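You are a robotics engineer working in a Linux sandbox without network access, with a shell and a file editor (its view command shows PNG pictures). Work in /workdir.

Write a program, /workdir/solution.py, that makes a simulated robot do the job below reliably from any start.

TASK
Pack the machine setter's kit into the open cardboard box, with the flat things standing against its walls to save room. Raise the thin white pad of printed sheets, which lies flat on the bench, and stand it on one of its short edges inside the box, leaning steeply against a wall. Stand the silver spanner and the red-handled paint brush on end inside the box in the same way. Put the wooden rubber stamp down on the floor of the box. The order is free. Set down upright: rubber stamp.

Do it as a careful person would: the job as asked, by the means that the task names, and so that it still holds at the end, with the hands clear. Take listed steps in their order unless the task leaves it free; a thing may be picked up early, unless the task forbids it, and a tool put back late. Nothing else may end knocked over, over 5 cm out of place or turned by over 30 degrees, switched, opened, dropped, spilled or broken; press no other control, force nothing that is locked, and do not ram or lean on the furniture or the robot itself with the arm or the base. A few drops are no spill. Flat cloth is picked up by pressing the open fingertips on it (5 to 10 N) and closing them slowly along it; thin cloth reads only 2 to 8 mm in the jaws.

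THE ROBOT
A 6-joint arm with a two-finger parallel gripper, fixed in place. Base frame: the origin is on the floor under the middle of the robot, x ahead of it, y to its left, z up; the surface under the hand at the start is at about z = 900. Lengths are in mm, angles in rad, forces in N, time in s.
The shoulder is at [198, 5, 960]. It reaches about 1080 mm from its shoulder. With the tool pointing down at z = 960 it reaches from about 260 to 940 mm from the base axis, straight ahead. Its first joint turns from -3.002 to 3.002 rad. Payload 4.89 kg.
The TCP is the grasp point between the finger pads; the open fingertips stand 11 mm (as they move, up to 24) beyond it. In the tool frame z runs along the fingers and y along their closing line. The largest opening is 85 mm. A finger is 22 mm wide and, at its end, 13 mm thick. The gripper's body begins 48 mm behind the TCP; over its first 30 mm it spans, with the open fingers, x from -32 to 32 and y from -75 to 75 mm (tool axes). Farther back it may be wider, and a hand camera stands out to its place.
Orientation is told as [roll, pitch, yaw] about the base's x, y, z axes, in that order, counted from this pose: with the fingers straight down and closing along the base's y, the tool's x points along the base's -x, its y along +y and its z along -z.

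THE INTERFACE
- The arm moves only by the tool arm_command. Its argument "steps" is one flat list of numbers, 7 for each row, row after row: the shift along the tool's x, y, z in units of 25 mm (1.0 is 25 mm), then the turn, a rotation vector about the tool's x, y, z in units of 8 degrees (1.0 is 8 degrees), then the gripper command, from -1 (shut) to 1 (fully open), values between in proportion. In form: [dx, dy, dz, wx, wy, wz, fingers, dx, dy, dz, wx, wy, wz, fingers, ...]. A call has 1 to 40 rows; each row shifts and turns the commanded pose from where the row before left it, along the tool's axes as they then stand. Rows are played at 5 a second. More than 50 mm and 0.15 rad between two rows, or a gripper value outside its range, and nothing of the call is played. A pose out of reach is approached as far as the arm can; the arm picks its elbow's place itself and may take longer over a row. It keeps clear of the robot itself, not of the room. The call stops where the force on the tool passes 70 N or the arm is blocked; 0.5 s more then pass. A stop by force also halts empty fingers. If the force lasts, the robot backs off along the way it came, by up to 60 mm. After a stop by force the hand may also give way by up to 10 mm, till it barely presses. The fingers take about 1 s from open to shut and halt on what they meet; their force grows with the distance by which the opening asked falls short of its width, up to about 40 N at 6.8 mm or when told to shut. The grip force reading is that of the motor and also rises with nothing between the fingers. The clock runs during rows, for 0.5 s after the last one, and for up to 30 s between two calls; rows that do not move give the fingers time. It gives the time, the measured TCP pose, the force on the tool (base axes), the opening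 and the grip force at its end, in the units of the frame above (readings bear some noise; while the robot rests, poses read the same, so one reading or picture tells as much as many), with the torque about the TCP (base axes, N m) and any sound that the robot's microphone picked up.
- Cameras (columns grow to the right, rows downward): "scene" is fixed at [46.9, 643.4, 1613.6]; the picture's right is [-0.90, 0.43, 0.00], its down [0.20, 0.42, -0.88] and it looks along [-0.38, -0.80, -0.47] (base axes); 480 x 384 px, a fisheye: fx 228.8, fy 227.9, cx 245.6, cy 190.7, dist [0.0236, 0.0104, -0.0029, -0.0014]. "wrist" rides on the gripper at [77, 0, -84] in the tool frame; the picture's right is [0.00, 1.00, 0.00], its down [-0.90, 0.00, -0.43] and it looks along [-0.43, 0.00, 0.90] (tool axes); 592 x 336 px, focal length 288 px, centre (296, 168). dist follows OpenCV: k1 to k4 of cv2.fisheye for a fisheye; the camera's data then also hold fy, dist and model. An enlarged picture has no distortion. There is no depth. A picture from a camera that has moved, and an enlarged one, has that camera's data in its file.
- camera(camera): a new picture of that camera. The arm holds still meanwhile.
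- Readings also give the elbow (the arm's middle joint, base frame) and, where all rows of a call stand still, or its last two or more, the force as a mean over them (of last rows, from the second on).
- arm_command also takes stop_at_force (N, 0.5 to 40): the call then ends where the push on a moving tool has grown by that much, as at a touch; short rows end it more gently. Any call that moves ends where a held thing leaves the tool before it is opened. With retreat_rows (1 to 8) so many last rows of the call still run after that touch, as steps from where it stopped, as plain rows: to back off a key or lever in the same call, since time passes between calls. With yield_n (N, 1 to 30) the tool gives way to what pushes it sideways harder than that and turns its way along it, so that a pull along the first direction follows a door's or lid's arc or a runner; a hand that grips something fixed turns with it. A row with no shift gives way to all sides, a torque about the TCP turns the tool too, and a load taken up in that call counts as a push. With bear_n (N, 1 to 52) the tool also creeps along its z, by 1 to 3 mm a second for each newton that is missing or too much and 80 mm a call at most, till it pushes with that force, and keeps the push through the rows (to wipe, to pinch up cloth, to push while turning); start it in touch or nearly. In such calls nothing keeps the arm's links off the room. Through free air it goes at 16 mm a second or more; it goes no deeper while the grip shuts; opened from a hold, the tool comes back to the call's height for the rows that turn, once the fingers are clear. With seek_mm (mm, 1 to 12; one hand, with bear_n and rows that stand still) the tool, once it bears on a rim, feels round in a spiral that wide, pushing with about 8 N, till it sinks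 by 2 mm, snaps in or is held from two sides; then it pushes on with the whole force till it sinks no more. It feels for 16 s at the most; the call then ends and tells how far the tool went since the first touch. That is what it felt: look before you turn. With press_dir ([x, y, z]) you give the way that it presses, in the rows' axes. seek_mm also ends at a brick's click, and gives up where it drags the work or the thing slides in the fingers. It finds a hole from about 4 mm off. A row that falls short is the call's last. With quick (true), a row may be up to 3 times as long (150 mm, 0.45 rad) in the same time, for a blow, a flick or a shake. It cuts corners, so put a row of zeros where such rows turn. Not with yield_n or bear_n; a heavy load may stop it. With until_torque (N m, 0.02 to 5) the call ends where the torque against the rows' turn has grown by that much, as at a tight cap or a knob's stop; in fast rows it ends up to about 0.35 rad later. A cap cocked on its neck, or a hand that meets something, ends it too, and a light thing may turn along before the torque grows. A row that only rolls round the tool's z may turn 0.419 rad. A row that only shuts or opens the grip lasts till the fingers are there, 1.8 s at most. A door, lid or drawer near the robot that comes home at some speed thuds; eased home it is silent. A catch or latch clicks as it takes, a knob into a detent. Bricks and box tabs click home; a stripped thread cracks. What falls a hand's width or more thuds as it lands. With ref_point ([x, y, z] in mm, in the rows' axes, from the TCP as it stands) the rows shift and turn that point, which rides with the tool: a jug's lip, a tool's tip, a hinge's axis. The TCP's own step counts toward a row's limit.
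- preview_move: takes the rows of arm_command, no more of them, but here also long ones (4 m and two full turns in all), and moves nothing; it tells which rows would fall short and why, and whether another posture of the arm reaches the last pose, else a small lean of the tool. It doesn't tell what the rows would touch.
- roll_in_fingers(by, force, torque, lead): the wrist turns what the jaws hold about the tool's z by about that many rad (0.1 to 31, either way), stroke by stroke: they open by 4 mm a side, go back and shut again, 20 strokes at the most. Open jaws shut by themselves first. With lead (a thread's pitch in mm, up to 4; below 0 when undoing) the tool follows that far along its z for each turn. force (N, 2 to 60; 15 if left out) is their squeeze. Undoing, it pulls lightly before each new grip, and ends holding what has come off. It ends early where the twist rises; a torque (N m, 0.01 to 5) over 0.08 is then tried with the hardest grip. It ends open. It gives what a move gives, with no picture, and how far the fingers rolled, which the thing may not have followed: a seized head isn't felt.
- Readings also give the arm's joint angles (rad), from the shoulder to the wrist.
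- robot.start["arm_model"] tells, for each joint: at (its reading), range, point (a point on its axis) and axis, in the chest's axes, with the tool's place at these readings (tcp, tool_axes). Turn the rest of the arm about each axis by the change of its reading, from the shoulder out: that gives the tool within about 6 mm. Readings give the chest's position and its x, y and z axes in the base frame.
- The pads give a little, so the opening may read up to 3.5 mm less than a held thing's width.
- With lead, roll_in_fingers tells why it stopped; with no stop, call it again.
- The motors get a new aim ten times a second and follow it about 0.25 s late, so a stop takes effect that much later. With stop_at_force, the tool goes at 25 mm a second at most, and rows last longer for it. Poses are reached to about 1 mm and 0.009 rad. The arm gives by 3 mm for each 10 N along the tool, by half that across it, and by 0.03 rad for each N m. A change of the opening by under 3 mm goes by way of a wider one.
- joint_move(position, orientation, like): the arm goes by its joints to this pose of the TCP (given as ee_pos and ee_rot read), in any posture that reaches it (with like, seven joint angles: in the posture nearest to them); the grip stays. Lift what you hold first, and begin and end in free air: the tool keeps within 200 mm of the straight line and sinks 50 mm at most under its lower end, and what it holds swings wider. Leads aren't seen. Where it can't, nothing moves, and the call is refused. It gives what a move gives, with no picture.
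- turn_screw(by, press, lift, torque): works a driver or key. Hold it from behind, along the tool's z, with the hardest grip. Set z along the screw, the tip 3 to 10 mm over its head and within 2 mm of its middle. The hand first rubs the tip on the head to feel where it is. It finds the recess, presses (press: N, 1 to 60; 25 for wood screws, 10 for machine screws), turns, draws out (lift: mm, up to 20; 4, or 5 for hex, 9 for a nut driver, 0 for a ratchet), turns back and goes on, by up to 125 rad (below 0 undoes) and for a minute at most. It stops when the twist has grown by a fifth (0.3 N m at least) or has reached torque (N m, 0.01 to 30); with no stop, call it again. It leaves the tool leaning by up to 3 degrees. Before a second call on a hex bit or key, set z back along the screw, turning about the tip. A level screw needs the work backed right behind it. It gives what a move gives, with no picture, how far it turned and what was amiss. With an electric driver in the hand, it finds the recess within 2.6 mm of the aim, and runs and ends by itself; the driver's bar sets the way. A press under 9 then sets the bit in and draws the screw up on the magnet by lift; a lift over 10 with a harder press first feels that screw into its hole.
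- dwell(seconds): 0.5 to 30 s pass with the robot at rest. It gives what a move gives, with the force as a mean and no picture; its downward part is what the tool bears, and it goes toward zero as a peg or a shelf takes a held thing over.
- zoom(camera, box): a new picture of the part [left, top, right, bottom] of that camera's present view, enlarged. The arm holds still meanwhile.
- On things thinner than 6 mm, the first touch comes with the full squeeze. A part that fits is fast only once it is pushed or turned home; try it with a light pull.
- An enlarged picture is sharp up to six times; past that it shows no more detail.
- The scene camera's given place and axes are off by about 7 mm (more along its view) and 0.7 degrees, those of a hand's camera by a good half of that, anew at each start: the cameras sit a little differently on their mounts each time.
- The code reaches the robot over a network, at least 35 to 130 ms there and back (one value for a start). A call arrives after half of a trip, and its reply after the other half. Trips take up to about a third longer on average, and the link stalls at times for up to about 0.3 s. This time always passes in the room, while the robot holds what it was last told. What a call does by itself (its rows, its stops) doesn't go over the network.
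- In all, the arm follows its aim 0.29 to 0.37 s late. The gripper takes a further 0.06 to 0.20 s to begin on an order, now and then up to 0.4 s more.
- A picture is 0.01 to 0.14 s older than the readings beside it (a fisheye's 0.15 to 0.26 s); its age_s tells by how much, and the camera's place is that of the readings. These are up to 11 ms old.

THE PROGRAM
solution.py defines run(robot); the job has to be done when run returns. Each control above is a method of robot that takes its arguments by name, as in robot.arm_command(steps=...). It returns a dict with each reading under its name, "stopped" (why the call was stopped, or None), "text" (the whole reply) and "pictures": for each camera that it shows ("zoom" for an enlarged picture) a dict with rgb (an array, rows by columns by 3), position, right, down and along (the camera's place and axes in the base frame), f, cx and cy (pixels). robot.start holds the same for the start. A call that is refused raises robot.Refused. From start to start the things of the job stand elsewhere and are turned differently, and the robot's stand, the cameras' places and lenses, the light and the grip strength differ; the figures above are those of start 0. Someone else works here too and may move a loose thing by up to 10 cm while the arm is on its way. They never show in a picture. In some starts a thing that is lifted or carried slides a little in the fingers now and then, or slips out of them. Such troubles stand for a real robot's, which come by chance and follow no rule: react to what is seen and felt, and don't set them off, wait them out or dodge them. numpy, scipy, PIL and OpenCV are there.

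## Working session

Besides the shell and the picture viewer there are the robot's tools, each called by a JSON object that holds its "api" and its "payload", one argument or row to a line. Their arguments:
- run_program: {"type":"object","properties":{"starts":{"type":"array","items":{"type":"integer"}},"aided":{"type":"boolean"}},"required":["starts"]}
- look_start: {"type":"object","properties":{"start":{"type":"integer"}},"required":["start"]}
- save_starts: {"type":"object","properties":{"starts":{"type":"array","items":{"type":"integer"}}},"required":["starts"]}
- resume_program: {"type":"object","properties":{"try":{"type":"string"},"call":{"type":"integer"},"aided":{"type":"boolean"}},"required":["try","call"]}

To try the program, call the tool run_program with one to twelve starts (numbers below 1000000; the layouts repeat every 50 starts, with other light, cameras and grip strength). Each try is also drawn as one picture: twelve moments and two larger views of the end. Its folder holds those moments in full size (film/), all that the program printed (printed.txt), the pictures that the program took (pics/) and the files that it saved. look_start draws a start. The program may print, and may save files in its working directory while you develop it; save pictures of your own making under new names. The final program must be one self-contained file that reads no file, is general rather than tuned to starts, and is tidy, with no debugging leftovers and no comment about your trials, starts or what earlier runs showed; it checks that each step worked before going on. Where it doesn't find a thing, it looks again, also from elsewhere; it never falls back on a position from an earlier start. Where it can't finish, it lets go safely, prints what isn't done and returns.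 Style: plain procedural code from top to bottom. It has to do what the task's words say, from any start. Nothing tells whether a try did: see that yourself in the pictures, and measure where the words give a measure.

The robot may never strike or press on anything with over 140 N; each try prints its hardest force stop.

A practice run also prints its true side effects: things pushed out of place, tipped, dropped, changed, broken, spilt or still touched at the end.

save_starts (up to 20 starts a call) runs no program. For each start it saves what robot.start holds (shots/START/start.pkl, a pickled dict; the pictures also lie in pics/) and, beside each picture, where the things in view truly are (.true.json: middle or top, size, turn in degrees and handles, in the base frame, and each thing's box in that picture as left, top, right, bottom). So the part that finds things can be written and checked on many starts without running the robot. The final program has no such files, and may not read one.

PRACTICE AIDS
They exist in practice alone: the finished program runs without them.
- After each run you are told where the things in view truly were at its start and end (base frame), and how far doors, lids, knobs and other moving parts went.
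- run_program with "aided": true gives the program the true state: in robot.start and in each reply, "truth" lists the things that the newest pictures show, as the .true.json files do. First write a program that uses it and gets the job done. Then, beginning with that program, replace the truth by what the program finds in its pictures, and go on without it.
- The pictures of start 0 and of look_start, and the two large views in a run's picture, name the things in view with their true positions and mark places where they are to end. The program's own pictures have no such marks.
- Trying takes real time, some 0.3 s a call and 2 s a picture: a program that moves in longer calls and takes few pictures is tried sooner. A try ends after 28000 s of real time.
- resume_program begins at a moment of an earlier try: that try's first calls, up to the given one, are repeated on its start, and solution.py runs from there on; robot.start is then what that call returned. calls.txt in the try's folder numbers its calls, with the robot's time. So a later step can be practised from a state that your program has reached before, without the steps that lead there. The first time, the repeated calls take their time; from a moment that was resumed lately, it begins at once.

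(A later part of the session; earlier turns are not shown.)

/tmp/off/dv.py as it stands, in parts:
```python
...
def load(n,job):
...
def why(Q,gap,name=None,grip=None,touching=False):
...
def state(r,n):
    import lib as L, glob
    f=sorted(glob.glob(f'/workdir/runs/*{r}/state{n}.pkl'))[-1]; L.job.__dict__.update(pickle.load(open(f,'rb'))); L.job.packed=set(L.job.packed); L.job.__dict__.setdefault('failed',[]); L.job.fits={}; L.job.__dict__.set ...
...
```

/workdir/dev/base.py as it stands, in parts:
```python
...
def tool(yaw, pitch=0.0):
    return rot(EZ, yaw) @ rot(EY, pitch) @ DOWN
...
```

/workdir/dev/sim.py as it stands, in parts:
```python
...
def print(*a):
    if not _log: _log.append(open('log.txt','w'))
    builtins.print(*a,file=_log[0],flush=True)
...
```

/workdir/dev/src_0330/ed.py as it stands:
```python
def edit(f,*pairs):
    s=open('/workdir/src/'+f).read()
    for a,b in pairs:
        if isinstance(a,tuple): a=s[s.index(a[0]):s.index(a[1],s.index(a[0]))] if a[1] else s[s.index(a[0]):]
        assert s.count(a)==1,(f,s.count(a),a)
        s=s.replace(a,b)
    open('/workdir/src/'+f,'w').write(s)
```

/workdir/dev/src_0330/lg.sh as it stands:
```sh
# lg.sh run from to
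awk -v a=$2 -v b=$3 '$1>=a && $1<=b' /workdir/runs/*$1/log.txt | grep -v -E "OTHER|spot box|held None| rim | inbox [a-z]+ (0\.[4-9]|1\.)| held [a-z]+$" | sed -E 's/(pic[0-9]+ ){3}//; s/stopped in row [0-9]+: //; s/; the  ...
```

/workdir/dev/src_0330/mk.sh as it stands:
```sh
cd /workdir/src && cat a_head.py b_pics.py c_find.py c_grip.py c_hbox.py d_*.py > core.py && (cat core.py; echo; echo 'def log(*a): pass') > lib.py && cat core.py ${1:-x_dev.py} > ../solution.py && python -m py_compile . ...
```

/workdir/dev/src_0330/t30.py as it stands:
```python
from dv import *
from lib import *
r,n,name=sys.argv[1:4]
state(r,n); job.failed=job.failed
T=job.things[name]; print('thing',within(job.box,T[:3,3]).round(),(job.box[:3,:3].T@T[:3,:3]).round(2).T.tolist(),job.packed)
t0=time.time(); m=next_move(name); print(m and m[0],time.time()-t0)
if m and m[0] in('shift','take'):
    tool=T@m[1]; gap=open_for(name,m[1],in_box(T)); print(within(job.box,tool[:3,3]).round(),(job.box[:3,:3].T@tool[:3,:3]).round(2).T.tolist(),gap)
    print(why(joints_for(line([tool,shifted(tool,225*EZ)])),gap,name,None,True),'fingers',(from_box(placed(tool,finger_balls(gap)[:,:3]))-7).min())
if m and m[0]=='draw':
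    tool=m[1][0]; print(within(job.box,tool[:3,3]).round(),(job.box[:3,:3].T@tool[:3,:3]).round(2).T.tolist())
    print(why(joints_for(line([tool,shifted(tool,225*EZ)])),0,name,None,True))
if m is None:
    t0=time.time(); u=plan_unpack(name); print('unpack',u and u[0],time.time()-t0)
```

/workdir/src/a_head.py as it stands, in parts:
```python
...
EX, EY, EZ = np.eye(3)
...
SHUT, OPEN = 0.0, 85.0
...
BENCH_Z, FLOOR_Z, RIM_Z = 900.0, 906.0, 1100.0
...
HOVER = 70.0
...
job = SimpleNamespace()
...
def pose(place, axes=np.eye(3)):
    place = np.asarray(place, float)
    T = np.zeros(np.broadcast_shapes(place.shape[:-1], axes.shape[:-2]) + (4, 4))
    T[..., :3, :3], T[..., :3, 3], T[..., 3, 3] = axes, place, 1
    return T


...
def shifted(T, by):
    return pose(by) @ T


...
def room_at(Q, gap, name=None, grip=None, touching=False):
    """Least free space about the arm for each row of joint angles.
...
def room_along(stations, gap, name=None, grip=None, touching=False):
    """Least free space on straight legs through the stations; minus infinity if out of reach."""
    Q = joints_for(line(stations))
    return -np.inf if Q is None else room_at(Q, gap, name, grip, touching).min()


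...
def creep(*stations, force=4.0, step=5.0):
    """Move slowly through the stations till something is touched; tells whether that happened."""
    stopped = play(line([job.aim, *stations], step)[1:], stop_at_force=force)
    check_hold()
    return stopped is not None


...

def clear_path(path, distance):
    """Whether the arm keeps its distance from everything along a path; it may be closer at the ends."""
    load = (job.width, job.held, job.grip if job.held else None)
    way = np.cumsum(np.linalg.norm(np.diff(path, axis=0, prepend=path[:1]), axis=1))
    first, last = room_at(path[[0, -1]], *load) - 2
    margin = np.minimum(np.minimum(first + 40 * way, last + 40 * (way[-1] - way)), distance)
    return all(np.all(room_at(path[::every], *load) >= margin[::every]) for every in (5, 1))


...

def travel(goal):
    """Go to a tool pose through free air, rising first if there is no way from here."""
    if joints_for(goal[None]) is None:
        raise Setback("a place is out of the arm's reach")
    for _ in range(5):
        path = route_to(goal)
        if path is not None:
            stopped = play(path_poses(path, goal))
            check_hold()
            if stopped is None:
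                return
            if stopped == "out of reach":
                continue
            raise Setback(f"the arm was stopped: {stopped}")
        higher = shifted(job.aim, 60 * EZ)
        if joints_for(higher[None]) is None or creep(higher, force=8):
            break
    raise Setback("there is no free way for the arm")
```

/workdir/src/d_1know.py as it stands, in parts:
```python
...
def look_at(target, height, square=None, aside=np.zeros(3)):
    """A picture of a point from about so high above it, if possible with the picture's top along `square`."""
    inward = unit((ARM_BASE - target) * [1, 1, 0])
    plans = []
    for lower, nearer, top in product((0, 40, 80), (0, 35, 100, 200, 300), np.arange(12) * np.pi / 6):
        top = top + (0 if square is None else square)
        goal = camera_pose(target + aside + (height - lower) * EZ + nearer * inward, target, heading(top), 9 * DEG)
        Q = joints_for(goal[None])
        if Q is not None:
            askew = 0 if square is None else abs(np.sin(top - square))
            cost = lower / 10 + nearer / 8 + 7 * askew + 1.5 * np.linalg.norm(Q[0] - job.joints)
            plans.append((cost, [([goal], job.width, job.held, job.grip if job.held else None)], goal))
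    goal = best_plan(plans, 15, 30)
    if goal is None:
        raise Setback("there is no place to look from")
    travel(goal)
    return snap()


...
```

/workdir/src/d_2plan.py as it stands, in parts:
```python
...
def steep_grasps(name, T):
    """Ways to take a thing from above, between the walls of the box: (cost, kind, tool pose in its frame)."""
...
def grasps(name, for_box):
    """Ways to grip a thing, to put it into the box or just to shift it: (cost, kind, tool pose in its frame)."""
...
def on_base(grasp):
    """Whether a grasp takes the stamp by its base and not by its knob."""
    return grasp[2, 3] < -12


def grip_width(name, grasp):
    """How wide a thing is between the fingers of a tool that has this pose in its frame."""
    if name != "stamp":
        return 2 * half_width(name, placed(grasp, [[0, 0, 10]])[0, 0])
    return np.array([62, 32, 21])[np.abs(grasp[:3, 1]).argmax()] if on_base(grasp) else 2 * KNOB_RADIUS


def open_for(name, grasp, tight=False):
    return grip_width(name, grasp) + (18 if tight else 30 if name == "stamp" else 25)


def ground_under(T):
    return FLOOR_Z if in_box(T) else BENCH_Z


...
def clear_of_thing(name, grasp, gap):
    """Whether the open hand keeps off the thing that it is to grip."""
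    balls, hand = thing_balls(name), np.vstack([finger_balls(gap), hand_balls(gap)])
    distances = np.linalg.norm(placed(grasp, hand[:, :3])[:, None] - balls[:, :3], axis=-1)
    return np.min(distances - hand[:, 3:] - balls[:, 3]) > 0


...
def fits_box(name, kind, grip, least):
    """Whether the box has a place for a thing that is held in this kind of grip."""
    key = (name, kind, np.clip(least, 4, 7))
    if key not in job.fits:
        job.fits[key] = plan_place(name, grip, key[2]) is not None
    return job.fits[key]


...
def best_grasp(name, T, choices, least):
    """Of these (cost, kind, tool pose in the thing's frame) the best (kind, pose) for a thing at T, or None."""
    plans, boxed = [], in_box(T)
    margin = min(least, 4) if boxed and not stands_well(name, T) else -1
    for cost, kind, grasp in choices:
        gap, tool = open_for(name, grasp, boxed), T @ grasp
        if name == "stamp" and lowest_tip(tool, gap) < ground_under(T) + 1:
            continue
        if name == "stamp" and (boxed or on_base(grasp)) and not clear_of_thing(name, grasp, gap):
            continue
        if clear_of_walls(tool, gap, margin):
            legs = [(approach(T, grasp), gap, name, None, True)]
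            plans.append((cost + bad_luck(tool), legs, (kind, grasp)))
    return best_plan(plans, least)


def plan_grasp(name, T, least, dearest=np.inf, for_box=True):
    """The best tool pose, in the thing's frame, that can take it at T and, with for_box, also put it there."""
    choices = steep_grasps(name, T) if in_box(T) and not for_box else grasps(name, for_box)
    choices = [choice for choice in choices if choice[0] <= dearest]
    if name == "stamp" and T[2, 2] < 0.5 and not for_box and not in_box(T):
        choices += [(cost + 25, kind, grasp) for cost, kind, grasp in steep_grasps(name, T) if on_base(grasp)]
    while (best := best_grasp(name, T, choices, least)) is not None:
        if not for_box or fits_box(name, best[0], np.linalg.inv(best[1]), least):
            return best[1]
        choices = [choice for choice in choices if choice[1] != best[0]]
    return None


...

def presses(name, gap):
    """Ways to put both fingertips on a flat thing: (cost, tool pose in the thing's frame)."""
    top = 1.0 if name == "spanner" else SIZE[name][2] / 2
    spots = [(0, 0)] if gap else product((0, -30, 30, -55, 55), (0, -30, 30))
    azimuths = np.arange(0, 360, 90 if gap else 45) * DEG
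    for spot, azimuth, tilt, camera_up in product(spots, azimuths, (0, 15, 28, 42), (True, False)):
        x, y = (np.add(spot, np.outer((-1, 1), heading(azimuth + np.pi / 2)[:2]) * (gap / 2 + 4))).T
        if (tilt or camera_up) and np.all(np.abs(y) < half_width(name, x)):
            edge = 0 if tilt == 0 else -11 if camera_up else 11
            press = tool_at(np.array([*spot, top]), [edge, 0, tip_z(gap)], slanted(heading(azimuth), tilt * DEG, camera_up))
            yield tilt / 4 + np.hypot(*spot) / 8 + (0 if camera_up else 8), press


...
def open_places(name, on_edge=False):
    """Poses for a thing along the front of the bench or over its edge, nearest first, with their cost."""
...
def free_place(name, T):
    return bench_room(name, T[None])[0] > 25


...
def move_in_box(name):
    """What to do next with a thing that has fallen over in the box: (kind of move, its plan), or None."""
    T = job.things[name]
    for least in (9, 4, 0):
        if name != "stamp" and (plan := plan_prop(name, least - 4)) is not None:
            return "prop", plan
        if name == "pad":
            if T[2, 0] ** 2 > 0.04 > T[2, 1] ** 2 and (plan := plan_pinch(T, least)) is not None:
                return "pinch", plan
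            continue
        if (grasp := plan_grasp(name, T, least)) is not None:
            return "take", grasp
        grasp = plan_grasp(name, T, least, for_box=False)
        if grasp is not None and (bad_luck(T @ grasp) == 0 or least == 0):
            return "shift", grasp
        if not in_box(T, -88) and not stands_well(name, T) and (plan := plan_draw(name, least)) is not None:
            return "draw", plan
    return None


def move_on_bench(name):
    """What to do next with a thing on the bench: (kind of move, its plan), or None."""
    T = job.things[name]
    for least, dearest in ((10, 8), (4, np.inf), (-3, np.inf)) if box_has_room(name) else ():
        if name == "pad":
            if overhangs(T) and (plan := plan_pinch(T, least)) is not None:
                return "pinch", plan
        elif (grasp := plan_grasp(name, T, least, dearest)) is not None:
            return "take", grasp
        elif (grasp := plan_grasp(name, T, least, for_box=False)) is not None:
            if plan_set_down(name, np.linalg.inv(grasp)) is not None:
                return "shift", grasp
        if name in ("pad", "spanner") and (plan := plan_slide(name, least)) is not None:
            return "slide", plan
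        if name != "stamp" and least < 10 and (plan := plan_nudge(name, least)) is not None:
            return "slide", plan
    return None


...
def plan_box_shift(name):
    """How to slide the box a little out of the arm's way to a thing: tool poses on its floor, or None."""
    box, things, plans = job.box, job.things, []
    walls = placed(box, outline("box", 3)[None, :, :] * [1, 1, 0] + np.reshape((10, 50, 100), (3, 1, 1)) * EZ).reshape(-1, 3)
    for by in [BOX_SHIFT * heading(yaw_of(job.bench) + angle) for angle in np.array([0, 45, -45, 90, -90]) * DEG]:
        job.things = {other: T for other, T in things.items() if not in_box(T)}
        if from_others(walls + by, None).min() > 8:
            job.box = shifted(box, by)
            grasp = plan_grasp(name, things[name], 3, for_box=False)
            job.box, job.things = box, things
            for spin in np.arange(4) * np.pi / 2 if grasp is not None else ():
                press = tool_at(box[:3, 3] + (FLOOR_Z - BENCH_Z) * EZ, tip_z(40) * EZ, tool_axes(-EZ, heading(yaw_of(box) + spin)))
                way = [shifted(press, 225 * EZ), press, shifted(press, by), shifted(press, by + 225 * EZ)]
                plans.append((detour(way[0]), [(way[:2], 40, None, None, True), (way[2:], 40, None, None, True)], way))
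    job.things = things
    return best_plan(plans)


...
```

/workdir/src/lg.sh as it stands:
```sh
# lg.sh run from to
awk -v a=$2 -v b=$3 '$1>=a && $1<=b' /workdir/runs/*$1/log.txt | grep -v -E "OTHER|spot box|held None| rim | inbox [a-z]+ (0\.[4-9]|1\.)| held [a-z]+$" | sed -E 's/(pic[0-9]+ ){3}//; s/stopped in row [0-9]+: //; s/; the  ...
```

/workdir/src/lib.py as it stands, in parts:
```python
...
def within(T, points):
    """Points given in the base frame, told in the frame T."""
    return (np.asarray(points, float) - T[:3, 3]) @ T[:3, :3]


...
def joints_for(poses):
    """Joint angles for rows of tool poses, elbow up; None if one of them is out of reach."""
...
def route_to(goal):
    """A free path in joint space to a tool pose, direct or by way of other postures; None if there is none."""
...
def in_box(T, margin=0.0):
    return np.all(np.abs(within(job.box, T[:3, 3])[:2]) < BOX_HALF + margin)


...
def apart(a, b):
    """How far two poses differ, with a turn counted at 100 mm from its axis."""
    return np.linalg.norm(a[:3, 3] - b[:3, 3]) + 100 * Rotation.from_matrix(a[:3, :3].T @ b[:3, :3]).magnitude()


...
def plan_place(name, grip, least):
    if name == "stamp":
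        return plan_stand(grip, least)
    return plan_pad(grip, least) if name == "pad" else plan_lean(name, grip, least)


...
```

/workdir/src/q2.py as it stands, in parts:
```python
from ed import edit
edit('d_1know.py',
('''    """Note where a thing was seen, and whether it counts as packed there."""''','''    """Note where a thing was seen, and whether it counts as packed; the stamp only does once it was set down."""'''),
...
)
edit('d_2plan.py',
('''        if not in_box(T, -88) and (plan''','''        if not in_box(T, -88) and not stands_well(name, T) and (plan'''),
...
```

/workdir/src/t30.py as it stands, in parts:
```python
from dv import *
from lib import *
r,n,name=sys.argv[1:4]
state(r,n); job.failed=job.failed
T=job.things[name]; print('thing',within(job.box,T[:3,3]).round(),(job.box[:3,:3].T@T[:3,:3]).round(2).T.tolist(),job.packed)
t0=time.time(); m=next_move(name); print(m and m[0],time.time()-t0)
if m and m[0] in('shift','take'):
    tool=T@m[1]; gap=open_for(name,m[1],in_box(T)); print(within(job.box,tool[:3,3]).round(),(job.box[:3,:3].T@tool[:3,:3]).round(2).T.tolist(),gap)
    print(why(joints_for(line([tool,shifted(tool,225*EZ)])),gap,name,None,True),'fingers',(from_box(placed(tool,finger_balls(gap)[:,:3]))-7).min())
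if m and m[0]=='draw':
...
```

```bash
cd /workdir/src; kill 8850; python - <<'E'
from ed import edit
edit('d_2plan.py',
(('def plan_grasp(name','def presses(name'),'''def plan_grasp(name, T, least, dearest=np.inf):
    """The best tool pose, in the thing's frame, that can take it at T and put it into the box; or None."""
    choices = [choice for choice in grasps(name, True) if choice[0] <= dearest]
    while (best := best_grasp(name, T, choices, least)) is not None:
        if fits_box(name, best[0], np.linalg.inv(best[1]), least):
            return best[1]
        choices = [choice for choice in choices if choice[1] != best[0]]
    return None


def plan_shift(name, least):
    """The best tool pose, in the thing's frame, that can take it to a better place on the bench; or None."""
    T = job.things[name]
    choices = list(steep_grasps(name, T) if in_box(T) else grasps(name, False))
    if name == "stamp" and T[2, 2] < 0.5 and not in_box(T):
        choices += [(cost + 25, kind, grasp) for cost, kind, grasp in steep_grasps(name, T)]
    for _ in range(4):
        best = best_grasp(name, T, choices, least)
        if best is None or in_box(T) or plan_set_down(name, np.linalg.inv(best[1])) is not None:
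            return best and best[1]
        choices = [choice for choice in choices if apart(choice[2], best[1]) > 35]
    return None


def plan_set_down(name, grip, choosy=True):
    """Where on the bench to put a held thing, if choosy so that it can be taken well from there.

    A fallen stamp that can't be stood up with this grip is put down as it lay.
    """
    gap, T = open_for(name, np.linalg.inv(grip)), job.things[name]
    fallen = name == "stamp" and T[2, 2] < 0.5
    manners = (False,) if not fallen else (True,) if in_box(T) or on_base(np.linalg.inv(grip)) else (False, True)
    for lying, (_, goal) in product(manners, open_places(name)):
        if lying:
            goal = pose([*goal[:2, 3], T[2, 3] - ground_under(T) + BENCH_Z], goal[:3, :3] @ T[:3, :3])
        low = goal @ np.linalg.inv(grip)
        way = [shifted(low, 1.5 * HOVER * EZ), low]
        if free_place(name, goal) and room_along(way, gap, name, grip, True) > 9:
            choices = (choice for choice in grasps(name, not lying) if choice[0] <= (15 if lying else 5))
            choices = (choice for choice in choices if job.fits.get((name, choice[1], 7), True))
            if not choosy or best_grasp(name, goal, choices, 12) is not None:
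                return SimpleNamespace(way=way, gap=gap, rest=goal)
    return None


'''),
('    return grip_width(name, grasp) + (18 if tight else 30 if name == "stamp" else 25)','    return min(grip_width(name, grasp) + (18 if tight else 30 if name == "stamp" else 25), OPEN)'),
('''        if name == "stamp" and (boxed or on_base(grasp)) and not clear_of_thing(name, grasp, gap):''','''        if name == "stamp" and (boxed or kind is None) and not clear_of_thing(name, grasp, gap):'''),
('''        grasp = plan_grasp(name, T, least, for_box=False)
        if grasp is not None and (bad''','''        grasp = plan_shift(name, least)
        if grasp is not None and (bad'''),
('''        elif (grasp := plan_grasp(name, T, least, for_box=False)) is not None:
            if plan_set_down(name, np.linalg.inv(grasp)) is not None:
                return "shift", grasp
''','''        elif (grasp := plan_shift(name, least)) is not None:
            return "shift", grasp
'''),
('''            grasp = plan_grasp(name, things[name], 3, for_box=False)
''','''            grasp = plan_shift(name, 3)
'''))
E
grep -n "for_box" *.py | grep -v -E "^(core|lib|t[0-9])"; sh mk.sh; python t30.py 041_start181 112 stamp
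```

```text
d_2plan.py:44:def grasps(name, for_box):
d_2plan.py:47:        tilts = (0, 18, 30) if for_box else (0, 20, 32, 42, 52, 62, 75, 90, 105)
d_2plan.py:52:    elif for_box:
q.py:7:    g=plan_grasp(name,T,least,for_box=False); print(least,g if g is None else (on_base(g),g.round(2)))
thing [ -81. -402.   16.] [[0.49, -0.87, 0.0], [0.02, 0.01, 1.0], [-0.87, -0.49, 0.02]] set()
shift 5.210826873779297
[ -95. -414.   30.] [[-0.81, -0.53, 0.27], [-0.47, 0.85, 0.26], [-0.36, 0.08, -0.93]] 62.0
unreachable fingers 243.07741925754505
```

```bash
cd /workdir/src; sh lg.sh 041_start192 0 2000 | grep -n -B6 -A6 "no free way" | head -40; ls /workdir/runs/041_start192/
```

```text
4- 29 spot stamp 0.66 [291.8 -890.4 939.0 y81.2] err [-1.6 0.9] 3.2 tilt 0 pic11
5- 92 spot stamp 0.71 [292.0 -889.6 939.0 y77.5] err [-0.8 0.8] -0.5 tilt 0 pic24
6- 99 spot stamp 0.86 [292.8 -888.1 939.0 y81.1] err [0.9 0.4] 3.1 tilt 0 pic25
7- 99 move stamp take call52
8- 109 spot stamp 0.88 [290.8 -888.1 939.0 y78.4] err [0.5 2.4] 0.4 tilt 0 pic26
9- 118 shut 30.60 32.00
10: 155 setback stamp there is no free way for the arm call60
11- 216 move brush take call66
12- 231 spot brush 0.81 [861.0 50.3 908.5 y65.5] err [-3.3 2.8] 1.5 tilt 0 pic27
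13- 237 touch 0.16
14- 241 shut 30.70 27.34
15- 244 grip 0.80 [-0.3 -1.8 4.5 1. ] 8.25 pic28 inhand [48.3 2.2 66.3] model [46.3 -1.2 64.2] tilt 1 model 1
16- 261 call78 SLIP brush [48.3 2.2 66.3] -> [43.2 0.7 71.8] w 30.7 tilt 82 since 20.0 z 1320.6
calls.txt
dump.pkl
film
film.png
log.txt
pics
printed.txt
solution.py
state103.pkl
state113.pkl
state125.pkl
state135.pkl
state146.pkl
state157.pkl
state168.pkl
state179.pkl
state180.pkl
state193.pkl
state196.pkl
state205.pkl
state208.pkl
state223.pkl
state235.pkl
state237.pkl
state247.pkl
state255.pkl
state258.pkl
state267.pkl
state52.pkl
state60.pkl
state66.pkl
state79.pkl
state81.pkl
state91.pkl
```

```bash
cd /workdir/src; sed -n 55,66p /workdir/runs/041_start192/calls.txt | cut -c1-150; cat > t41.py <<'E'
from dv import *
from lib import *
state('041_start192',60)
print(job.held, within(job.bench,job.tool[:3,3]).round(), job.tool[:3,:3].round(2), job.joints.round(2))
print(why(job.joints[None],job.width,job.held,job.grip))
plan=plan_place('stamp',job.grip,10)
goal=plan.way[0]
j0=job.joints.copy(); a0=job.aim.copy()
for d,up in ((0,0),(0,-60),(0,-120),(80,20),(80,-40),(160,20)):
    T=shifted(a0,-d*job.bench[:3,0]+up*EZ); Q=joints_for(T[None])
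    if Q is None: print(d,up,'unreach'); continue
    job.joints=Q[0]; job.aim=T; t=time.time(); p=route_to(goal); print(d,up,why(Q,job.width,job.held,job.grip),p is not None,round(time.time()-t,1), room_along([a0,T],job.width,job.held,job.grip))
E
python t41.py
```

```text
55 111.0 s arm_command
56 114.6 s arm_command
57 118.5 s arm_command
58 120.0 s arm_command
59 121.7 s arm_command
60 155.0 s arm_command
61 181.5 s arm_command
62 203.1 s arm_command
63 207.8 s arm_command
64 210.8 s arm_command
65 214.4 s arm_command
66 216.1 s arm_command
stamp [ 449. -424.  204.] [[ 0.78 -0.45  0.45]
 [-0.39 -0.89 -0.22]
 [ 0.5   0.   -0.87]] [-1.59  0.96  0.39  1.59  1.1   2.07]
other -2 row 0/1 [ 82.   0. -97.  22.] at [ 470. -417.  330.] total -2
0 0 other -0 row 0/1 [ 82.   0. -97.  22.] at [ 471. -418.  328.] total -0 True 15.1 -0.12881982007274928
0 -60 other 17 row 0/1 [-25. -22.  60.  10.] at [ 450. -401.   79.] total 17 True 17.0 -0.12881982007274928
0 -120 bench 9 row 0/1 [-36. -19.  54.  10.] at [ 439. -408.   19.] total 9 False 18.4 -0.12881982007274928
80 20 other 27 row 0/1 [ 82.   0. -97.  22.] at [ 391. -418.  348.] total 27 True 1.9 -10.128819820072977
80 -40 other 14 row 0/1 [-25. -22.  60.  10.] at [ 370. -401.   99.] total 14 True 3.2 -0.12881982007274928
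160 20 mast 5 row 0/1 link13 at [-213. -135.  427.] total 5 True 2.5 -5.5833652746184725
```

```bash
cd /workdir/src; python - <<'E'
from ed import edit
edit('a_head.py',
('''        higher = shifted(job.aim, 60 * EZ)
        if joints_for(higher[None]) is None or creep(higher, force=8):
            break
''','''        if not step_clear():
            break
'''),
('''def travel(goal):
    """Go to a tool pose through free air, rising first if there is no way from here."""
''','''def step_clear():
    """Creep up or toward the front of the bench, wherever there is more room; tells whether that worked."""
    goals = [shifted(job.aim, up * EZ - out * job.bench[:3, 0]) for out, up in ((0, 60), (80, 0), (80, -40))]
    goal = max(goals, key=lambda T: room_along([job.aim, T], *load()) + room_along([T], *load()) / 4)
    return joints_for(goal[None]) is not None and not creep(goal, force=8)


def travel(goal):
    """Go to a tool pose through free air, stepping clear first if there is no way from here."""
'''),
('''def clear_path(path, distance):''','''def load():
    """The hand's opening, and what it holds and how."""
    return job.width, job.held, job.grip if job.held else None


def clear_path(path, distance):'''),
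('''    load = (job.width, job.held, job.grip if job.held else None)
''',''),
('room_at(path[[0, -1]], *load)','room_at(path[[0, -1]], *load())'),
('room_at(path[::every], *load)','room_at(path[::every], *load())'))
edit('d_1know.py',('[([goal], job.width, job.held, job.grip if job.held else None)]','[([goal], *load())]'))
E
grep -n "load" dv.py t*.py | head -5; sh mk.sh
```

```text
dv.py:5:def load(n,job):
dv.py:6:    d=pickle.load(open(f'/workdir/data/cal{n}.pkl','rb'))
dv.py:30:    f=sorted(glob.glob(f'/workdir/runs/*{r}/state{n}.pkl'))[-1]; L.job.__dict__.update(pickle.load(open(f,'rb'))); L.job.packed=set(L.job.packed); L.job.__dict__.setdefault('failed',[]); L.job.fits={}; L.job.__dict__.setdefault('pad_place',None)
dv.py:33:    views,pts,tr=load(n,job)
dv.py:43:    d=pickle.load(open(f,'rb'))
```

{"api": "run_program", "payload": {
  "starts": [207,208,209,210,211,212,213,214,215,216,217,218],
  "aided": true
}}

```text
start 207: the program ran to its end; ended at 375 s after 125 calls; force stops 0; side effects: none; picture: runs/042_start207/film.png
truly, at the start (base frame, mm): pad of moulding recipe sheets middle [480.0, -272.0, 903.0], turned 112.0 degrees; open cardboard box middle [369.0, -515.0, 1000.0], turned -45.0 degrees; spanner middle [950.0, 134.0, 904.0], turned 51.0 degrees; paint brush middle [680.0, -16.0, 908.0], turned -135.0 degrees; rubber stamp middle [61.0, -810.0, 939.0], turned 29.0 degrees; carton top [370.0, -511.0, 906.0], turned -45.0 degrees; cup lid middle [289.0, -791.0, 1004.0], turned -130.0 degrees
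truly, at the end (base frame, mm): pad of moulding recipe sheets middle [298.0, -426.0, 978.0], turned 135.0 degrees; open cardboard box middle [368.0, -513.0, 1000.0], turned -45.0 degrees; spanner middle [317.0, -565.0, 991.0], turned 49.0 degrees; paint brush middle [442.0, -579.0, 1014.0], turned 132.0 degrees; rubber stamp middle [368.0, -513.0, 945.0], turned -49.0 degrees; blue find part key middle [564.0, -655.0, 952.0], slid to -0.0 (shut 0.0, open 3.0); plastic cup middle [642.0, -472.0, 953.0], turned -150.0 degrees; black forward key middle [599.0, -620.0, 952.0], slid to -0.0 (shut 0.0, open 3.0); yellow reset key middle [528.0, -691.0, 952.0], slid to -0.0 (shut 0.0, open 3.0)
truly, parts that move: tester ram slides from 0 (shut) to 58 (open) mm: 0 at the start, 0 to 0 on the way, 0 at the end; kitchen scale tare button slides from 0 (shut) to 2 (open) mm: -0 at the start, -0 to -0 on the way, -0 at the end; green test key slides from 0 (shut) to 3 (open) mm: -0 at the start, -0 to -0 on the way, -0 at the end; yellow reset key slides from 0 (shut) to 3 (open) mm: -0 at the start, -0 to -0 on the way, -0 at the end; blue find part key slides from 0 (shut) to 3 (open) mm: -0 at the start, -0 to -0 on the way, -0 at the end; green belt on key slides from 0 (shut) to 3 (open) mm: -0 at the start, -0 to -0 on the way, -0 at the end; feed handwheel turns from 0 (shut) to 360 (open) degrees: -0 at the start, -0 to -0 on the way, -0 at the end; red belt off key slides from 0 (shut) to 3 (open) mm: -0 at the start, -0 to -0 on the way, -0 at the end
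4 packed

start 208: the program ran to its end; ended at 651 s after 258 calls; force stops 0; side effects: none; picture: runs/042_start208/film.png
truly, at the start (base frame, mm): pad of moulding recipe sheets middle [460.0, 155.0, 903.0], turned 46.0 degrees; open cardboard box middle [535.0, -108.0, 1000.0], turned 18.0 degrees; spanner middle [414.0, 664.0, 904.0], turned -178.0 degrees; paint brush middle [419.0, 385.0, 908.0], turned 12.0 degrees; rubber stamp middle [392.0, -562.0, 939.0], turned 112.0 degrees; plastic cup middle [648.0, 120.0, 953.0], turned -105.0 degrees
truly, at the end (base frame, mm): open cardboard box middle [534.0, -109.0, 1000.0], turned 18.0 degrees; paint brush middle [624.0, -74.0, 1013.0], turned -162.0 degrees; tester ram middle [830.0, 360.0, 1164.0], slid to 0.0 (shut 0.0, open 58.0); blue air valve middle [802.0, 485.0, 947.0], turned to 0.0 degrees (shut 0.0, open 90.0); kitchen scale tare button middle [644.0, 625.0, 919.0], slid to -0.0 (shut 0.0, open 2.0); kitchen scale middle [730.0, 680.0, 909.0], turned -90.0 degrees; green test key middle [730.0, 300.0, 947.0], slid to -0.0 (shut 0.0, open 3.0); cracked cup middle [733.0, 200.0, 953.0], turned -85.0 degrees; blue wiping cloth middle [954.0, 658.0, 901.0]
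truly, parts that move: white back key slides from 0 (shut) to 3 (open) mm: -0 at the start, -0 to -0 on the way, -0 at the end; black forward key slides from 0 (shut) to 3 (open) mm: -0 at the start, -0 to -0 on the way, -0 at the end; blue find part key slides from 0 (shut) to 3 (open) mm: -0 at the start, -0 to -0 on the way, -0 at the end; tester ram slides from 0 (shut) to 58 (open) mm: 0 at the start, 0 to 0 on the way, 0 at the end; kitchen scale tare button slides from 0 (shut) to 2 (open) mm: -0 at the start, -0 to -0 on the way, -0 at the end; green test key slides from 0 (shut) to 3 (open) mm: -0 at the start, -0 to -0 on the way, -0 at the end; feed handwheel turns from 0 (shut) to 360 (open) degrees: -0 at the start, -0 to -0 on the way, -0 at the end; right cabinet door turns from 0 (shut) to 110 (open) degrees: 0 at the start, 0 to 0 on the way, 0 at the end
  95.7 setback stamp the stamp slipped out of the fingers call41
4 packed

start 209: the program ran to its end; ended at 481 s after 166 calls; force stops 0; side effects: none; picture: runs/042_start209/film.png
truly, at the start (base frame, mm): pad of moulding recipe sheets middle [285.0, 594.0, 903.0], turned 84.0 degrees; open cardboard box middle [548.0, 421.0, 1000.0], turned 59.0 degrees; paint brush middle [-19.0, 792.0, 908.0], turned -42.0 degrees; rubber stamp middle [1006.0, 288.0, 939.0], turned 139.0 degrees
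truly, at the end (base frame, mm): pad of moulding recipe sheets middle [492.0, 324.0, 978.0], turned 59.0 degrees; open cardboard box middle [547.0, 419.0, 1000.0], turned 59.0 degrees; spanner middle [604.0, 374.0, 991.0], turned 148.0 degrees; paint brush middle [598.0, 505.0, 1014.0], turned -120.0 degrees; rubber stamp middle [547.0, 420.0, 945.0], turned 57.0 degrees; plastic cup middle [463.0, 647.0, 953.0], turned -60.0 degrees; yellow reset key middle [691.0, 599.0, 952.0], slid to -0.0 (shut 0.0, open 3.0); blue find part key middle [655.0, 635.0, 952.0], slid to -0.0 (shut 0.0, open 3.0)
truly, parts that move: tester ram slides from 0 (shut) to 58 (open) mm: 0 at the start, 0 to 0 on the way, 0 at the end; green test key slides from 0 (shut) to 3 (open) mm: -0 at the start, -0 to -0 on the way, -0 at the end; feed handwheel turns from 0 (shut) to 360 (open) degrees: -0 at the start, -0 to -0 on the way, -0 at the end; green belt on key slides from 0 (shut) to 3 (open) mm: -0 at the start, -0 to -0 on the way, -0 at the end; red belt off key slides from 0 (shut) to 3 (open) mm: -0 at the start, -0 to -0 on the way, -0 at the end; red emergency stop button slides from 0 (shut) to 6 (open) mm: 0 at the start, 0 to 0 on the way, 0 at the end; tenth drag chain link turns from 0 (shut) to 30 (open) degrees: 30.3 at the start, 30.3 to 30.3 on the way, 30.3 at the end; top drawer slides from 0 (shut) to 360 (open) mm: 0 at the start, 0 to 0 on the way, 0 at the end
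4 packed

start 210: the program ran to its end; ended at 404 s after 146 calls; force stops 0; side effects: none; picture: runs/042_start210/film.png
truly, at the start (base frame, mm): pad of moulding recipe sheets middle [441.0, 452.0, 903.0], turned 105.0 degrees; open cardboard box middle [543.0, -3.0, 1000.0], turned 0.0 degrees; spanner middle [495.0, 773.0, 904.0], turned -67.0 degrees; paint brush middle [658.0, 489.0, 908.0], turned -66.0 degrees; rubber stamp middle [447.0, -474.0, 939.0], turned -120.0 degrees
truly, at the end (base frame, mm): pad of moulding recipe sheets middle [652.0, 0.0, 978.0], turned 0.0 degrees; open cardboard box middle [546.0, -4.0, 1000.0], turned 0.0 degrees; spanner middle [540.0, -73.0, 990.0], turned 90.0 degrees; paint brush middle [440.0, 2.0, 1014.0], turned 0.0 degrees; rubber stamp middle [544.0, 0.0, 945.0], turned 180.0 degrees; cup lid middle [681.0, -255.0, 1004.0], turned -85.0 degrees; plastic cup middle [681.0, -255.0, 953.0], turned -85.0 degrees; plastic cup middle [676.0, -350.0, 953.0], turned -65.0 degrees; green belt on key middle [862.0, -100.0, 952.0], slid to -0.0 (shut 0.0, open 3.0); red belt off key middle [862.0, -150.0, 952.0], slid to -0.0 (shut 0.0, open 3.0); yellow reset key middle [862.0, -15.0, 952.0], slid to -0.0 (shut 0.0, open 3.0); feed handwheel middle [863.0, -295.0, 1000.0], turned to -0.0 degrees (shut 0.0, open 360.0); blue find part key middle [862.0, 35.0, 952.0], slid to -0.0 (shut 0.0, open 3.0)
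truly, parts that move: tester ram slides from 0 (shut) to 58 (open) mm: 0 at the start, 0 to 0 on the way, 0 at the end; green test key slides from 0 (shut) to 3 (open) mm: -0 at the start, -0 to -0 on the way, -0 at the end; kitchen scale tare button slides from 0 (shut) to 2 (open) mm: -0 at the start, -0 to -0 on the way, -0 at the end; blue find part key slides from 0 (shut) to 3 (open) mm: -0 at the start, -0 to -0 on the way, -0 at the end; feed handwheel turns from 0 (shut) to 360 (open) degrees: -0 at the start, -0 to -0 on the way, -0 at the end; red main switch turns from -90 (shut) to 0 (open) degrees: 0 at the start, 0 to 0 on the way, 0 at the end; black mode switch turns from 0 (shut) to 60 (open) degrees: 0 at the start, 0 to 0 on the way, 0 at the end; red emergency stop button slides from 0 (shut) to 6 (open) mm: 0 at the start, 0 to 0 on the way, 0 at the end
 320.9 setback spanner the spanner slipped out of the fingers call113
 386.4 setback spanner the spanner slipped out of the fingers call134
4 packed

start 211: the program ran to its end; ended at 407 s after 139 calls; force stops 0; side effects: none; picture: runs/042_start211/film.png
truly, at the start (base frame, mm): pad of moulding recipe sheets middle [563.0, -213.0, 903.0], turned -97.0 degrees; open cardboard box middle [491.0, -516.0, 1000.0], turned 49.0 degrees; spanner middle [861.0, 45.0, 904.0], turned -32.0 degrees; paint brush middle [842.0, -98.0, 908.0], turned -55.0 degrees; rubber stamp middle [161.0, -753.0, 939.0], turned 166.0 degrees
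truly, at the end (base frame, mm): pad of moulding recipe sheets middle [561.0, -432.0, 978.0], turned -131.0 degrees; open cardboard box middle [492.0, -513.0, 1000.0], turned 49.0 degrees; spanner middle [419.0, -591.0, 991.0], turned 47.0 degrees; paint brush middle [542.0, -558.0, 1013.0], turned 140.0 degrees; rubber stamp middle [486.0, -514.0, 945.0], turned 49.0 degrees; cup lid middle [398.0, -759.0, 1004.0], turned -130.0 degrees
truly, parts that move: tester ram slides from 0 (shut) to 58 (open) mm: 0 at the start, 0 to 0 on the way, 0 at the end; green test key slides from 0 (shut) to 3 (open) mm: -0 at the start, -0 to -0 on the way, -0 at the end; black forward key slides from 0 (shut) to 3 (open) mm: -0 at the start, -0 to -0 on the way, -0 at the end; blue find part key slides from 0 (shut) to 3 (open) mm: -0 at the start, -0 to -0 on the way, -0 at the end; feed handwheel turns from 0 (shut) to 360 (open) degrees: -0 at the start, -0 to -0 on the way, -0 at the end; green belt on key slides from 0 (shut) to 3 (open) mm: -0 at the start, -0 to -0 on the way, -0 at the end; red belt off key slides from 0 (shut) to 3 (open) mm: -0 at the start, -0 to -0 on the way, -0 at the end; yellow reset key slides from 0 (shut) to 3 (open) mm: -0 at the start, -0 to -0 on the way, -0 at the end
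4 packed

start 212: the program ran to its end; ended at 423 s after 156 calls; force stops 0; side effects: none; picture: runs/042_start212/film.png
truly, at the start (base frame, mm): pad of moulding recipe sheets middle [467.0, 181.0, 903.0], turned 132.0 degrees; open cardboard box middle [549.0, -129.0, 1000.0], turned -10.0 degrees; paint brush middle [589.0, 398.0, 908.0], turned -160.0 degrees; rubber stamp middle [386.0, -607.0, 939.0], turned -54.0 degrees; carton top [547.0, -126.0, 906.0], turned -10.0 degrees
truly, at the end (base frame, mm): pad of moulding recipe sheets middle [444.0, -105.0, 978.0], turned 170.0 degrees; open cardboard box middle [549.0, -129.0, 1000.0], turned -10.0 degrees; spanner middle [562.0, -51.0, 991.0], turned -100.0 degrees; paint brush middle [643.0, -144.0, 1012.0], turned 171.0 degrees; rubber stamp middle [553.0, -126.0, 945.0], turned 171.0 degrees; plastic cup middle [685.0, 76.0, 953.0], turned -105.0 degrees
truly, parts that move: black forward key slides from 0 (shut) to 3 (open) mm: -0 at the start, -0 to -0 on the way, -0 at the end; white back key slides from 0 (shut) to 3 (open) mm: -0 at the start, -0 to -0 on the way, -0 at the end; blue find part key slides from 0 (shut) to 3 (open) mm: -0 at the start, -0 to -0 on the way, -0 at the end; tester ram slides from 0 (shut) to 58 (open) mm: 0 at the start, 0 to 0 on the way, 0 at the end; kitchen scale tare button slides from 0 (shut) to 2 (open) mm: -0 at the start, -0 to -0 on the way, -0 at the end; blue air valve turns from 0 (shut) to 90 (open) degrees: 0 at the start, 0 to 0 on the way, 0 at the end; green test key slides from 0 (shut) to 3 (open) mm: -0 at the start, -0 to -0 on the way, -0 at the end; feed handwheel turns from 0 (shut) to 360 (open) degrees: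 -0 at the start, -0 to -0 on the way, -0 at the end
4 packed

start 213: the program ran to its end; ended at 366 s after 136 calls; force stops 0; side effects: none; picture: runs/042_start213/film.png
truly, at the start (base frame, mm): pad of moulding recipe sheets middle [505.0, 292.0, 903.0], turned -41.0 degrees; open cardboard box middle [603.0, -16.0, 1000.0], turned -12.0 degrees; spanner middle [468.0, 648.0, 904.0], turned -31.0 degrees; paint brush middle [524.0, 477.0, 908.0], turned 178.0 degrees; rubber stamp middle [479.0, -523.0, 939.0], turned 55.0 degrees; carton top [602.0, -13.0, 906.0], turned -12.0 degrees
truly, at the end (base frame, mm): pad of moulding recipe sheets middle [500.0, -2.0, 977.0], turned -12.0 degrees; open cardboard box middle [607.0, -17.0, 1000.0], turned -12.0 degrees; spanner middle [622.0, 63.0, 991.0], turned -99.0 degrees; paint brush middle [704.0, -33.0, 1013.0], turned 172.0 degrees; rubber stamp middle [609.0, -12.0, 945.0], turned 168.0 degrees; plastic cup middle [735.0, 205.0, 953.0], turned -105.0 degrees; black forward key middle [862.0, 35.0, 952.0], slid to -0.0 (shut 0.0, open 3.0); white back key middle [862.0, 85.0, 952.0], slid to -0.0 (shut 0.0, open 3.0)
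truly, parts that move: tester ram slides from 0 (shut) to 58 (open) mm: 0 at the start, 0 to 0 on the way, 0 at the end; kitchen scale tare button slides from 0 (shut) to 2 (open) mm: -0 at the start, -0 to -0 on the way, -0 at the end; green test key slides from 0 (shut) to 3 (open) mm: -0 at the start, -0 to -0 on the way, -0 at the end; feed handwheel turns from 0 (shut) to 360 (open) degrees: -0 at the start, -0 to -0 on the way, -0 at the end; red main switch turns from -90 (shut) to 0 (open) degrees: 0 at the start, 0 to 0 on the way, 0 at the end; red emergency stop button slides from 0 (shut) to 6 (open) mm: 0 at the start, 0 to 0 on the way, 0 at the end; blue air valve turns from 0 (shut) to 90 (open) degrees: 0 at the start, 0 to 0 on the way, 0 at the end; top drawer slides from 0 (shut) to 360 (open) mm: 0 at the start, 0 to 0 on the way, 0 at the end
4 packed

start 214: the program ran to its end; ended at 375 s after 133 calls; force stops 0; side effects: none; picture: runs/042_start214/film.png
truly, at the start (base frame, mm): pad of moulding recipe sheets middle [614.0, -49.0, 903.0], turned 124.0 degrees; open cardboard box middle [325.0, -378.0, 1000.0], turned -139.0 degrees; spanner middle [874.0, 270.0, 904.0], turned 81.0 degrees; paint brush middle [759.0, 76.0, 908.0], turned -57.0 degrees; rubber stamp middle [119.0, -643.0, 939.0], turned 28.0 degrees; carton top [329.0, -378.0, 906.0], turned -139.0 degrees; cup lid middle [264.0, -624.0, 1004.0], turned -130.0 degrees; plastic cup middle [264.0, -624.0, 953.0], turned -130.0 degrees
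truly, at the end (base frame, mm): pad of moulding recipe sheets middle [408.0, -307.0, 978.0], turned 41.0 degrees; open cardboard box middle [326.0, -377.0, 1000.0], turned -139.0 degrees; spanner middle [378.0, -435.0, 991.0], turned 132.0 degrees; paint brush middle [254.0, -444.0, 1013.0], turned 43.0 degrees; rubber stamp middle [328.0, -378.0, 945.0], turned 60.0 degrees; cup lid middle [264.0, -624.0, 1004.0], turned -130.0 degrees; plastic cup middle [264.0, -624.0, 953.0], turned -130.0 degrees
truly, parts that move: tester ram slides from 0 (shut) to 58 (open) mm: 0 at the start, 0 to 0 on the way, 0 at the end; kitchen scale tare button slides from 0 (shut) to 2 (open) mm: -0 at the start, -0 to -0 on the way, -0 at the end; green test key slides from 0 (shut) to 3 (open) mm: -0 at the start, -0 to -0 on the way, -0 at the end; blue air valve turns from 0 (shut) to 90 (open) degrees: 0 at the start, 0 to 0 on the way, 0 at the end; blue find part key slides from 0 (shut) to 3 (open) mm: -0 at the start, -0 to -0 on the way, -0 at the end; feed handwheel turns from 0 (shut) to 360 (open) degrees: -0 at the start, -0 to -0 on the way, -0 at the end; red belt off key slides from 0 (shut) to 3 (open) mm: -0 at the start, -0 to -0 on the way, -0 at the end; green belt on key slides from 0 (shut) to 3 (open) mm: -0 at the start, -0 to -0 on the way, -0 at the end
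4 packed

start 215: the program ran to its end; ended at 572 s after 202 calls; force stops 0; side effects: none; picture: runs/042_start215/film.png
truly, at the start (base frame, mm): pad of moulding recipe sheets middle [667.0, -117.0, 903.0], turned -14.0 degrees; open cardboard box middle [451.0, -413.0, 1000.0], turned -44.0 degrees; spanner middle [946.0, 132.0, 904.0], turned -146.0 degrees; paint brush middle [653.0, 112.0, 908.0], turned -127.0 degrees; rubber stamp middle [-3.0, -627.0, 939.0], turned 19.0 degrees; carton top [452.0, -409.0, 906.0], turned -44.0 degrees
truly, at the end (base frame, mm): pad of moulding recipe sheets middle [368.0, -332.0, 978.0], turned -43.0 degrees; open cardboard box middle [449.0, -410.0, 1000.0], turned -43.0 degrees; spanner middle [527.0, -482.0, 992.0], turned 139.0 degrees; paint brush middle [385.0, -459.0, 1016.0], turned 51.0 degrees; rubber stamp middle [424.0, -378.0, 945.0], turned -29.0 degrees; carton top [449.0, -406.0, 906.0], turned -43.0 degrees; plastic cup middle [681.0, -370.0, 953.0], turned -150.0 degrees; black forward key middle [634.0, -514.0, 952.0], slid to -0.0 (shut 0.0, open 3.0); blue find part key middle [599.0, -549.0, 952.0], slid to -0.0 (shut 0.0, open 3.0); white back key middle [670.0, -479.0, 952.0], slid to -0.0 (shut 0.0, open 3.0); yellow reset key middle [564.0, -585.0, 952.0], slid to -0.0 (shut 0.0, open 3.0)
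truly, parts that move: tester ram slides from 0 (shut) to 58 (open) mm: 0 at the start, 0 to 0 on the way, 0 at the end; green test key slides from 0 (shut) to 3 (open) mm: -0 at the start, -0 to -0 on the way, -0 at the end; kitchen scale tare button slides from 0 (shut) to 2 (open) mm: -0 at the start, -0 to -0 on the way, -0 at the end; blue air valve turns from 0 (shut) to 90 (open) degrees: 0 at the start, 0 to 0 on the way, 0 at the end; feed handwheel turns from 0 (shut) to 360 (open) degrees: -0 at the start, -0 to -0 on the way, -0 at the end; red belt off key slides from 0 (shut) to 3 (open) mm: -0 at the start, -0 to -0 on the way, -0 at the end; green belt on key slides from 0 (shut) to 3 (open) mm: -0 at the start, -0 to -0 on the way, -0 at the end; red emergency stop button slides from 0 (shut) to 6 (open) mm: 0 at the start, 0 to 0 on the way, 0 at the end
 181.7 setback brush the brush slipped out of the fingers call69
 221.4 setback brush the brush slipped out of the fingers call87
 373.8 setback spanner the spanner slipped out of the fingers call136
 419.1 setback spanner the spanner slipped out of the fingers call150
4 packed

start 216: the program ran to its end; ended at 354 s after 125 calls; force stops 0; side effects: none; picture: runs/042_start216/film.png
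truly, at the start (base frame, mm): pad of moulding recipe sheets middle [444.0, -175.0, 903.0], turned 133.0 degrees; open cardboard box middle [380.0, -456.0, 1000.0], turned 133.0 degrees; spanner middle [866.0, 138.0, 904.0], turned 98.0 degrees; paint brush middle [684.0, -66.0, 908.0], turned 167.0 degrees; rubber stamp middle [29.0, -708.0, 939.0], turned -124.0 degrees; carton top [379.0, -460.0, 906.0], turned 133.0 degrees
truly, at the end (base frame, mm): pad of moulding recipe sheets middle [303.0, -383.0, 978.0], turned 133.0 degrees; open cardboard box middle [379.0, -455.0, 1000.0], turned 133.0 degrees; spanner middle [323.0, -511.0, 991.0], turned 44.0 degrees; paint brush middle [446.0, -529.0, 1012.0], turned 133.0 degrees; rubber stamp middle [365.0, -444.0, 945.0], turned -46.0 degrees; carton top [379.0, -459.0, 906.0], turned 133.0 degrees; cup lid middle [252.0, -683.0, 1004.0], turned -130.0 degrees; plastic cup middle [252.0, -683.0, 953.0], turned -130.0 degrees
truly, parts that move: tester ram slides from 0 (shut) to 58 (open) mm: 0 at the start, 0 to 0 on the way, 0 at the end; kitchen scale tare button slides from 0 (shut) to 2 (open) mm: -0 at the start, -0 to -0 on the way, -0 at the end; blue air valve turns from 0 (shut) to 90 (open) degrees: 0 at the start, 0 to 0 on the way, 0 at the end; green test key slides from 0 (shut) to 3 (open) mm: -0 at the start, -0 to -0 on the way, -0 at the end; green belt on key slides from 0 (shut) to 3 (open) mm: -0 at the start, -0 to -0 on the way, -0 at the end; feed handwheel turns from 0 (shut) to 360 (open) degrees: -0 at the start, -0 to -0 on the way, -0 at the end; red belt off key slides from 0 (shut) to 3 (open) mm: -0 at the start, -0 to -0 on the way, -0 at the end; red emergency stop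 button slides from 0 (shut) to 6 (open) mm: 0 at the start, 0 to 0 on the way, 0 at the end
4 packed

start 217: the program ran to its end; ended at 539 s after 165 calls; force stops 0; side effects: none; picture: runs/042_start217/film.png
truly, at the start (base frame, mm): pad of moulding recipe sheets middle [521.0, -27.0, 903.0], turned 133.0 degrees; open cardboard box middle [253.0, -406.0, 1000.0], turned -44.0 degrees; spanner middle [879.0, 231.0, 904.0], turned 77.0 degrees; paint brush middle [773.0, -104.0, 908.0], turned -27.0 degrees; carton top [253.0, -403.0, 906.0], turned -44.0 degrees; plastic cup middle [516.0, -346.0, 953.0], turned -150.0 degrees; cracked cup middle [633.0, -350.0, 953.0], turned -130.0 degrees; tester ram middle [842.0, -332.0, 1164.0], slid to 0.0 (shut 0.0, open 58.0)
truly, at the end (base frame, mm): pad of moulding recipe sheets middle [331.0, -373.0, 978.0], turned 46.0 degrees; open cardboard box middle [279.0, -432.0, 1000.0], turned -44.0 degrees; spanner middle [201.0, -358.0, 991.0], turned -42.0 degrees; paint brush middle [268.0, -508.0, 1012.0], turned 48.0 degrees; rubber stamp middle [281.0, -431.0, 945.0], turned 153.0 degrees; carton top [279.0, -429.0, 906.0], turned -44.0 degrees; plastic cup middle [516.0, -346.0, 953.0], turned -150.0 degrees; cup lid middle [163.0, -665.0, 1004.0], turned -130.0 degrees
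truly, parts that move: tester ram slides from 0 (shut) to 58 (open) mm: 0 at the start, 0 to 0 on the way, 0 at the end; kitchen scale tare button slides from 0 (shut) to 2 (open) mm: -0 at the start, -0 to -0 on the way, -0 at the end; green test key slides from 0 (shut) to 3 (open) mm: -0 at the start, -0 to -0 on the way, -0 at the end; white back key slides from 0 (shut) to 3 (open) mm: -0 at the start, -0 to -0 on the way, -0 at the end; yellow reset key slides from 0 (shut) to 3 (open) mm: -0 at the start, -0 to -0 on the way, -0 at the end; blue find part key slides from 0 (shut) to 3 (open) mm: -0 at the start, -0 to -0 on the way, -0 at the end; green belt on key slides from 0 (shut) to 3 (open) mm: -0 at the start, -0 to -0 on the way, -0 at the end; black forward key slides from 0 (shut) to 3 (open) mm: -0 at the start, -0 to -0 on the way, -0 at the end
4 packed

start 218: the program ran to its end; ended at 466 s after 168 calls; force stops 0; side effects: none; picture: runs/042_start218/film.png
truly, at the start (base frame, mm): pad of moulding recipe sheets middle [469.0, 267.0, 903.0], turned 1.0 degrees; open cardboard box middle [578.0, -161.0, 1000.0], turned 176.0 degrees; spanner middle [543.0, 731.0, 904.0], turned -173.0 degrees; paint brush middle [509.0, 547.0, 908.0], turned 21.0 degrees; rubber stamp middle [445.0, -497.0, 939.0], turned -86.0 degrees
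truly, at the end (base frame, mm): pad of moulding recipe sheets middle [471.0, -159.0, 978.0], turned -4.0 degrees; open cardboard box middle [576.0, -161.0, 1000.0], turned 176.0 degrees; spanner middle [572.0, -240.0, 991.0], turned 87.0 degrees; paint brush middle [679.0, -176.0, 1014.0], turned 178.0 degrees; rubber stamp middle [581.0, -164.0, 945.0], turned 177.0 degrees; cup lid middle [710.0, -351.0, 1004.0], turned -85.0 degrees; plastic cup middle [710.0, -351.0, 953.0], turned -85.0 degrees
truly, parts that move: tester ram slides from 0 (shut) to 58 (open) mm: 0 at the start, 0 to 0 on the way, 0 at the end; kitchen scale tare button slides from 0 (shut) to 2 (open) mm: -0 at the start, -0 to -0 on the way, -0 at the end; green test key slides from 0 (shut) to 3 (open) mm: -0 at the start, -0 to -0 on the way, -0 at the end; feed handwheel turns from 0 (shut) to 360 (open) degrees: -0 at the start, -0 to -0 on the way, -0 at the end; top drawer slides from 0 (shut) to 360 (open) mm: 0 at the start, 0 to 0 on the way, 0 at the end; middle drawer slides from 0 (shut) to 360 (open) mm: 0 at the start, 0 to 0 on the way, 0 at the end; yellow reset key slides from 0 (shut) to 3 (open) mm: -0 at the start, -0 to -0 on the way, -0 at the end; blue find part key slides from 0 (shut) to 3 (open) mm: -0 at the start, -0 to -0 on the way, -0 at the end
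4 packed
```

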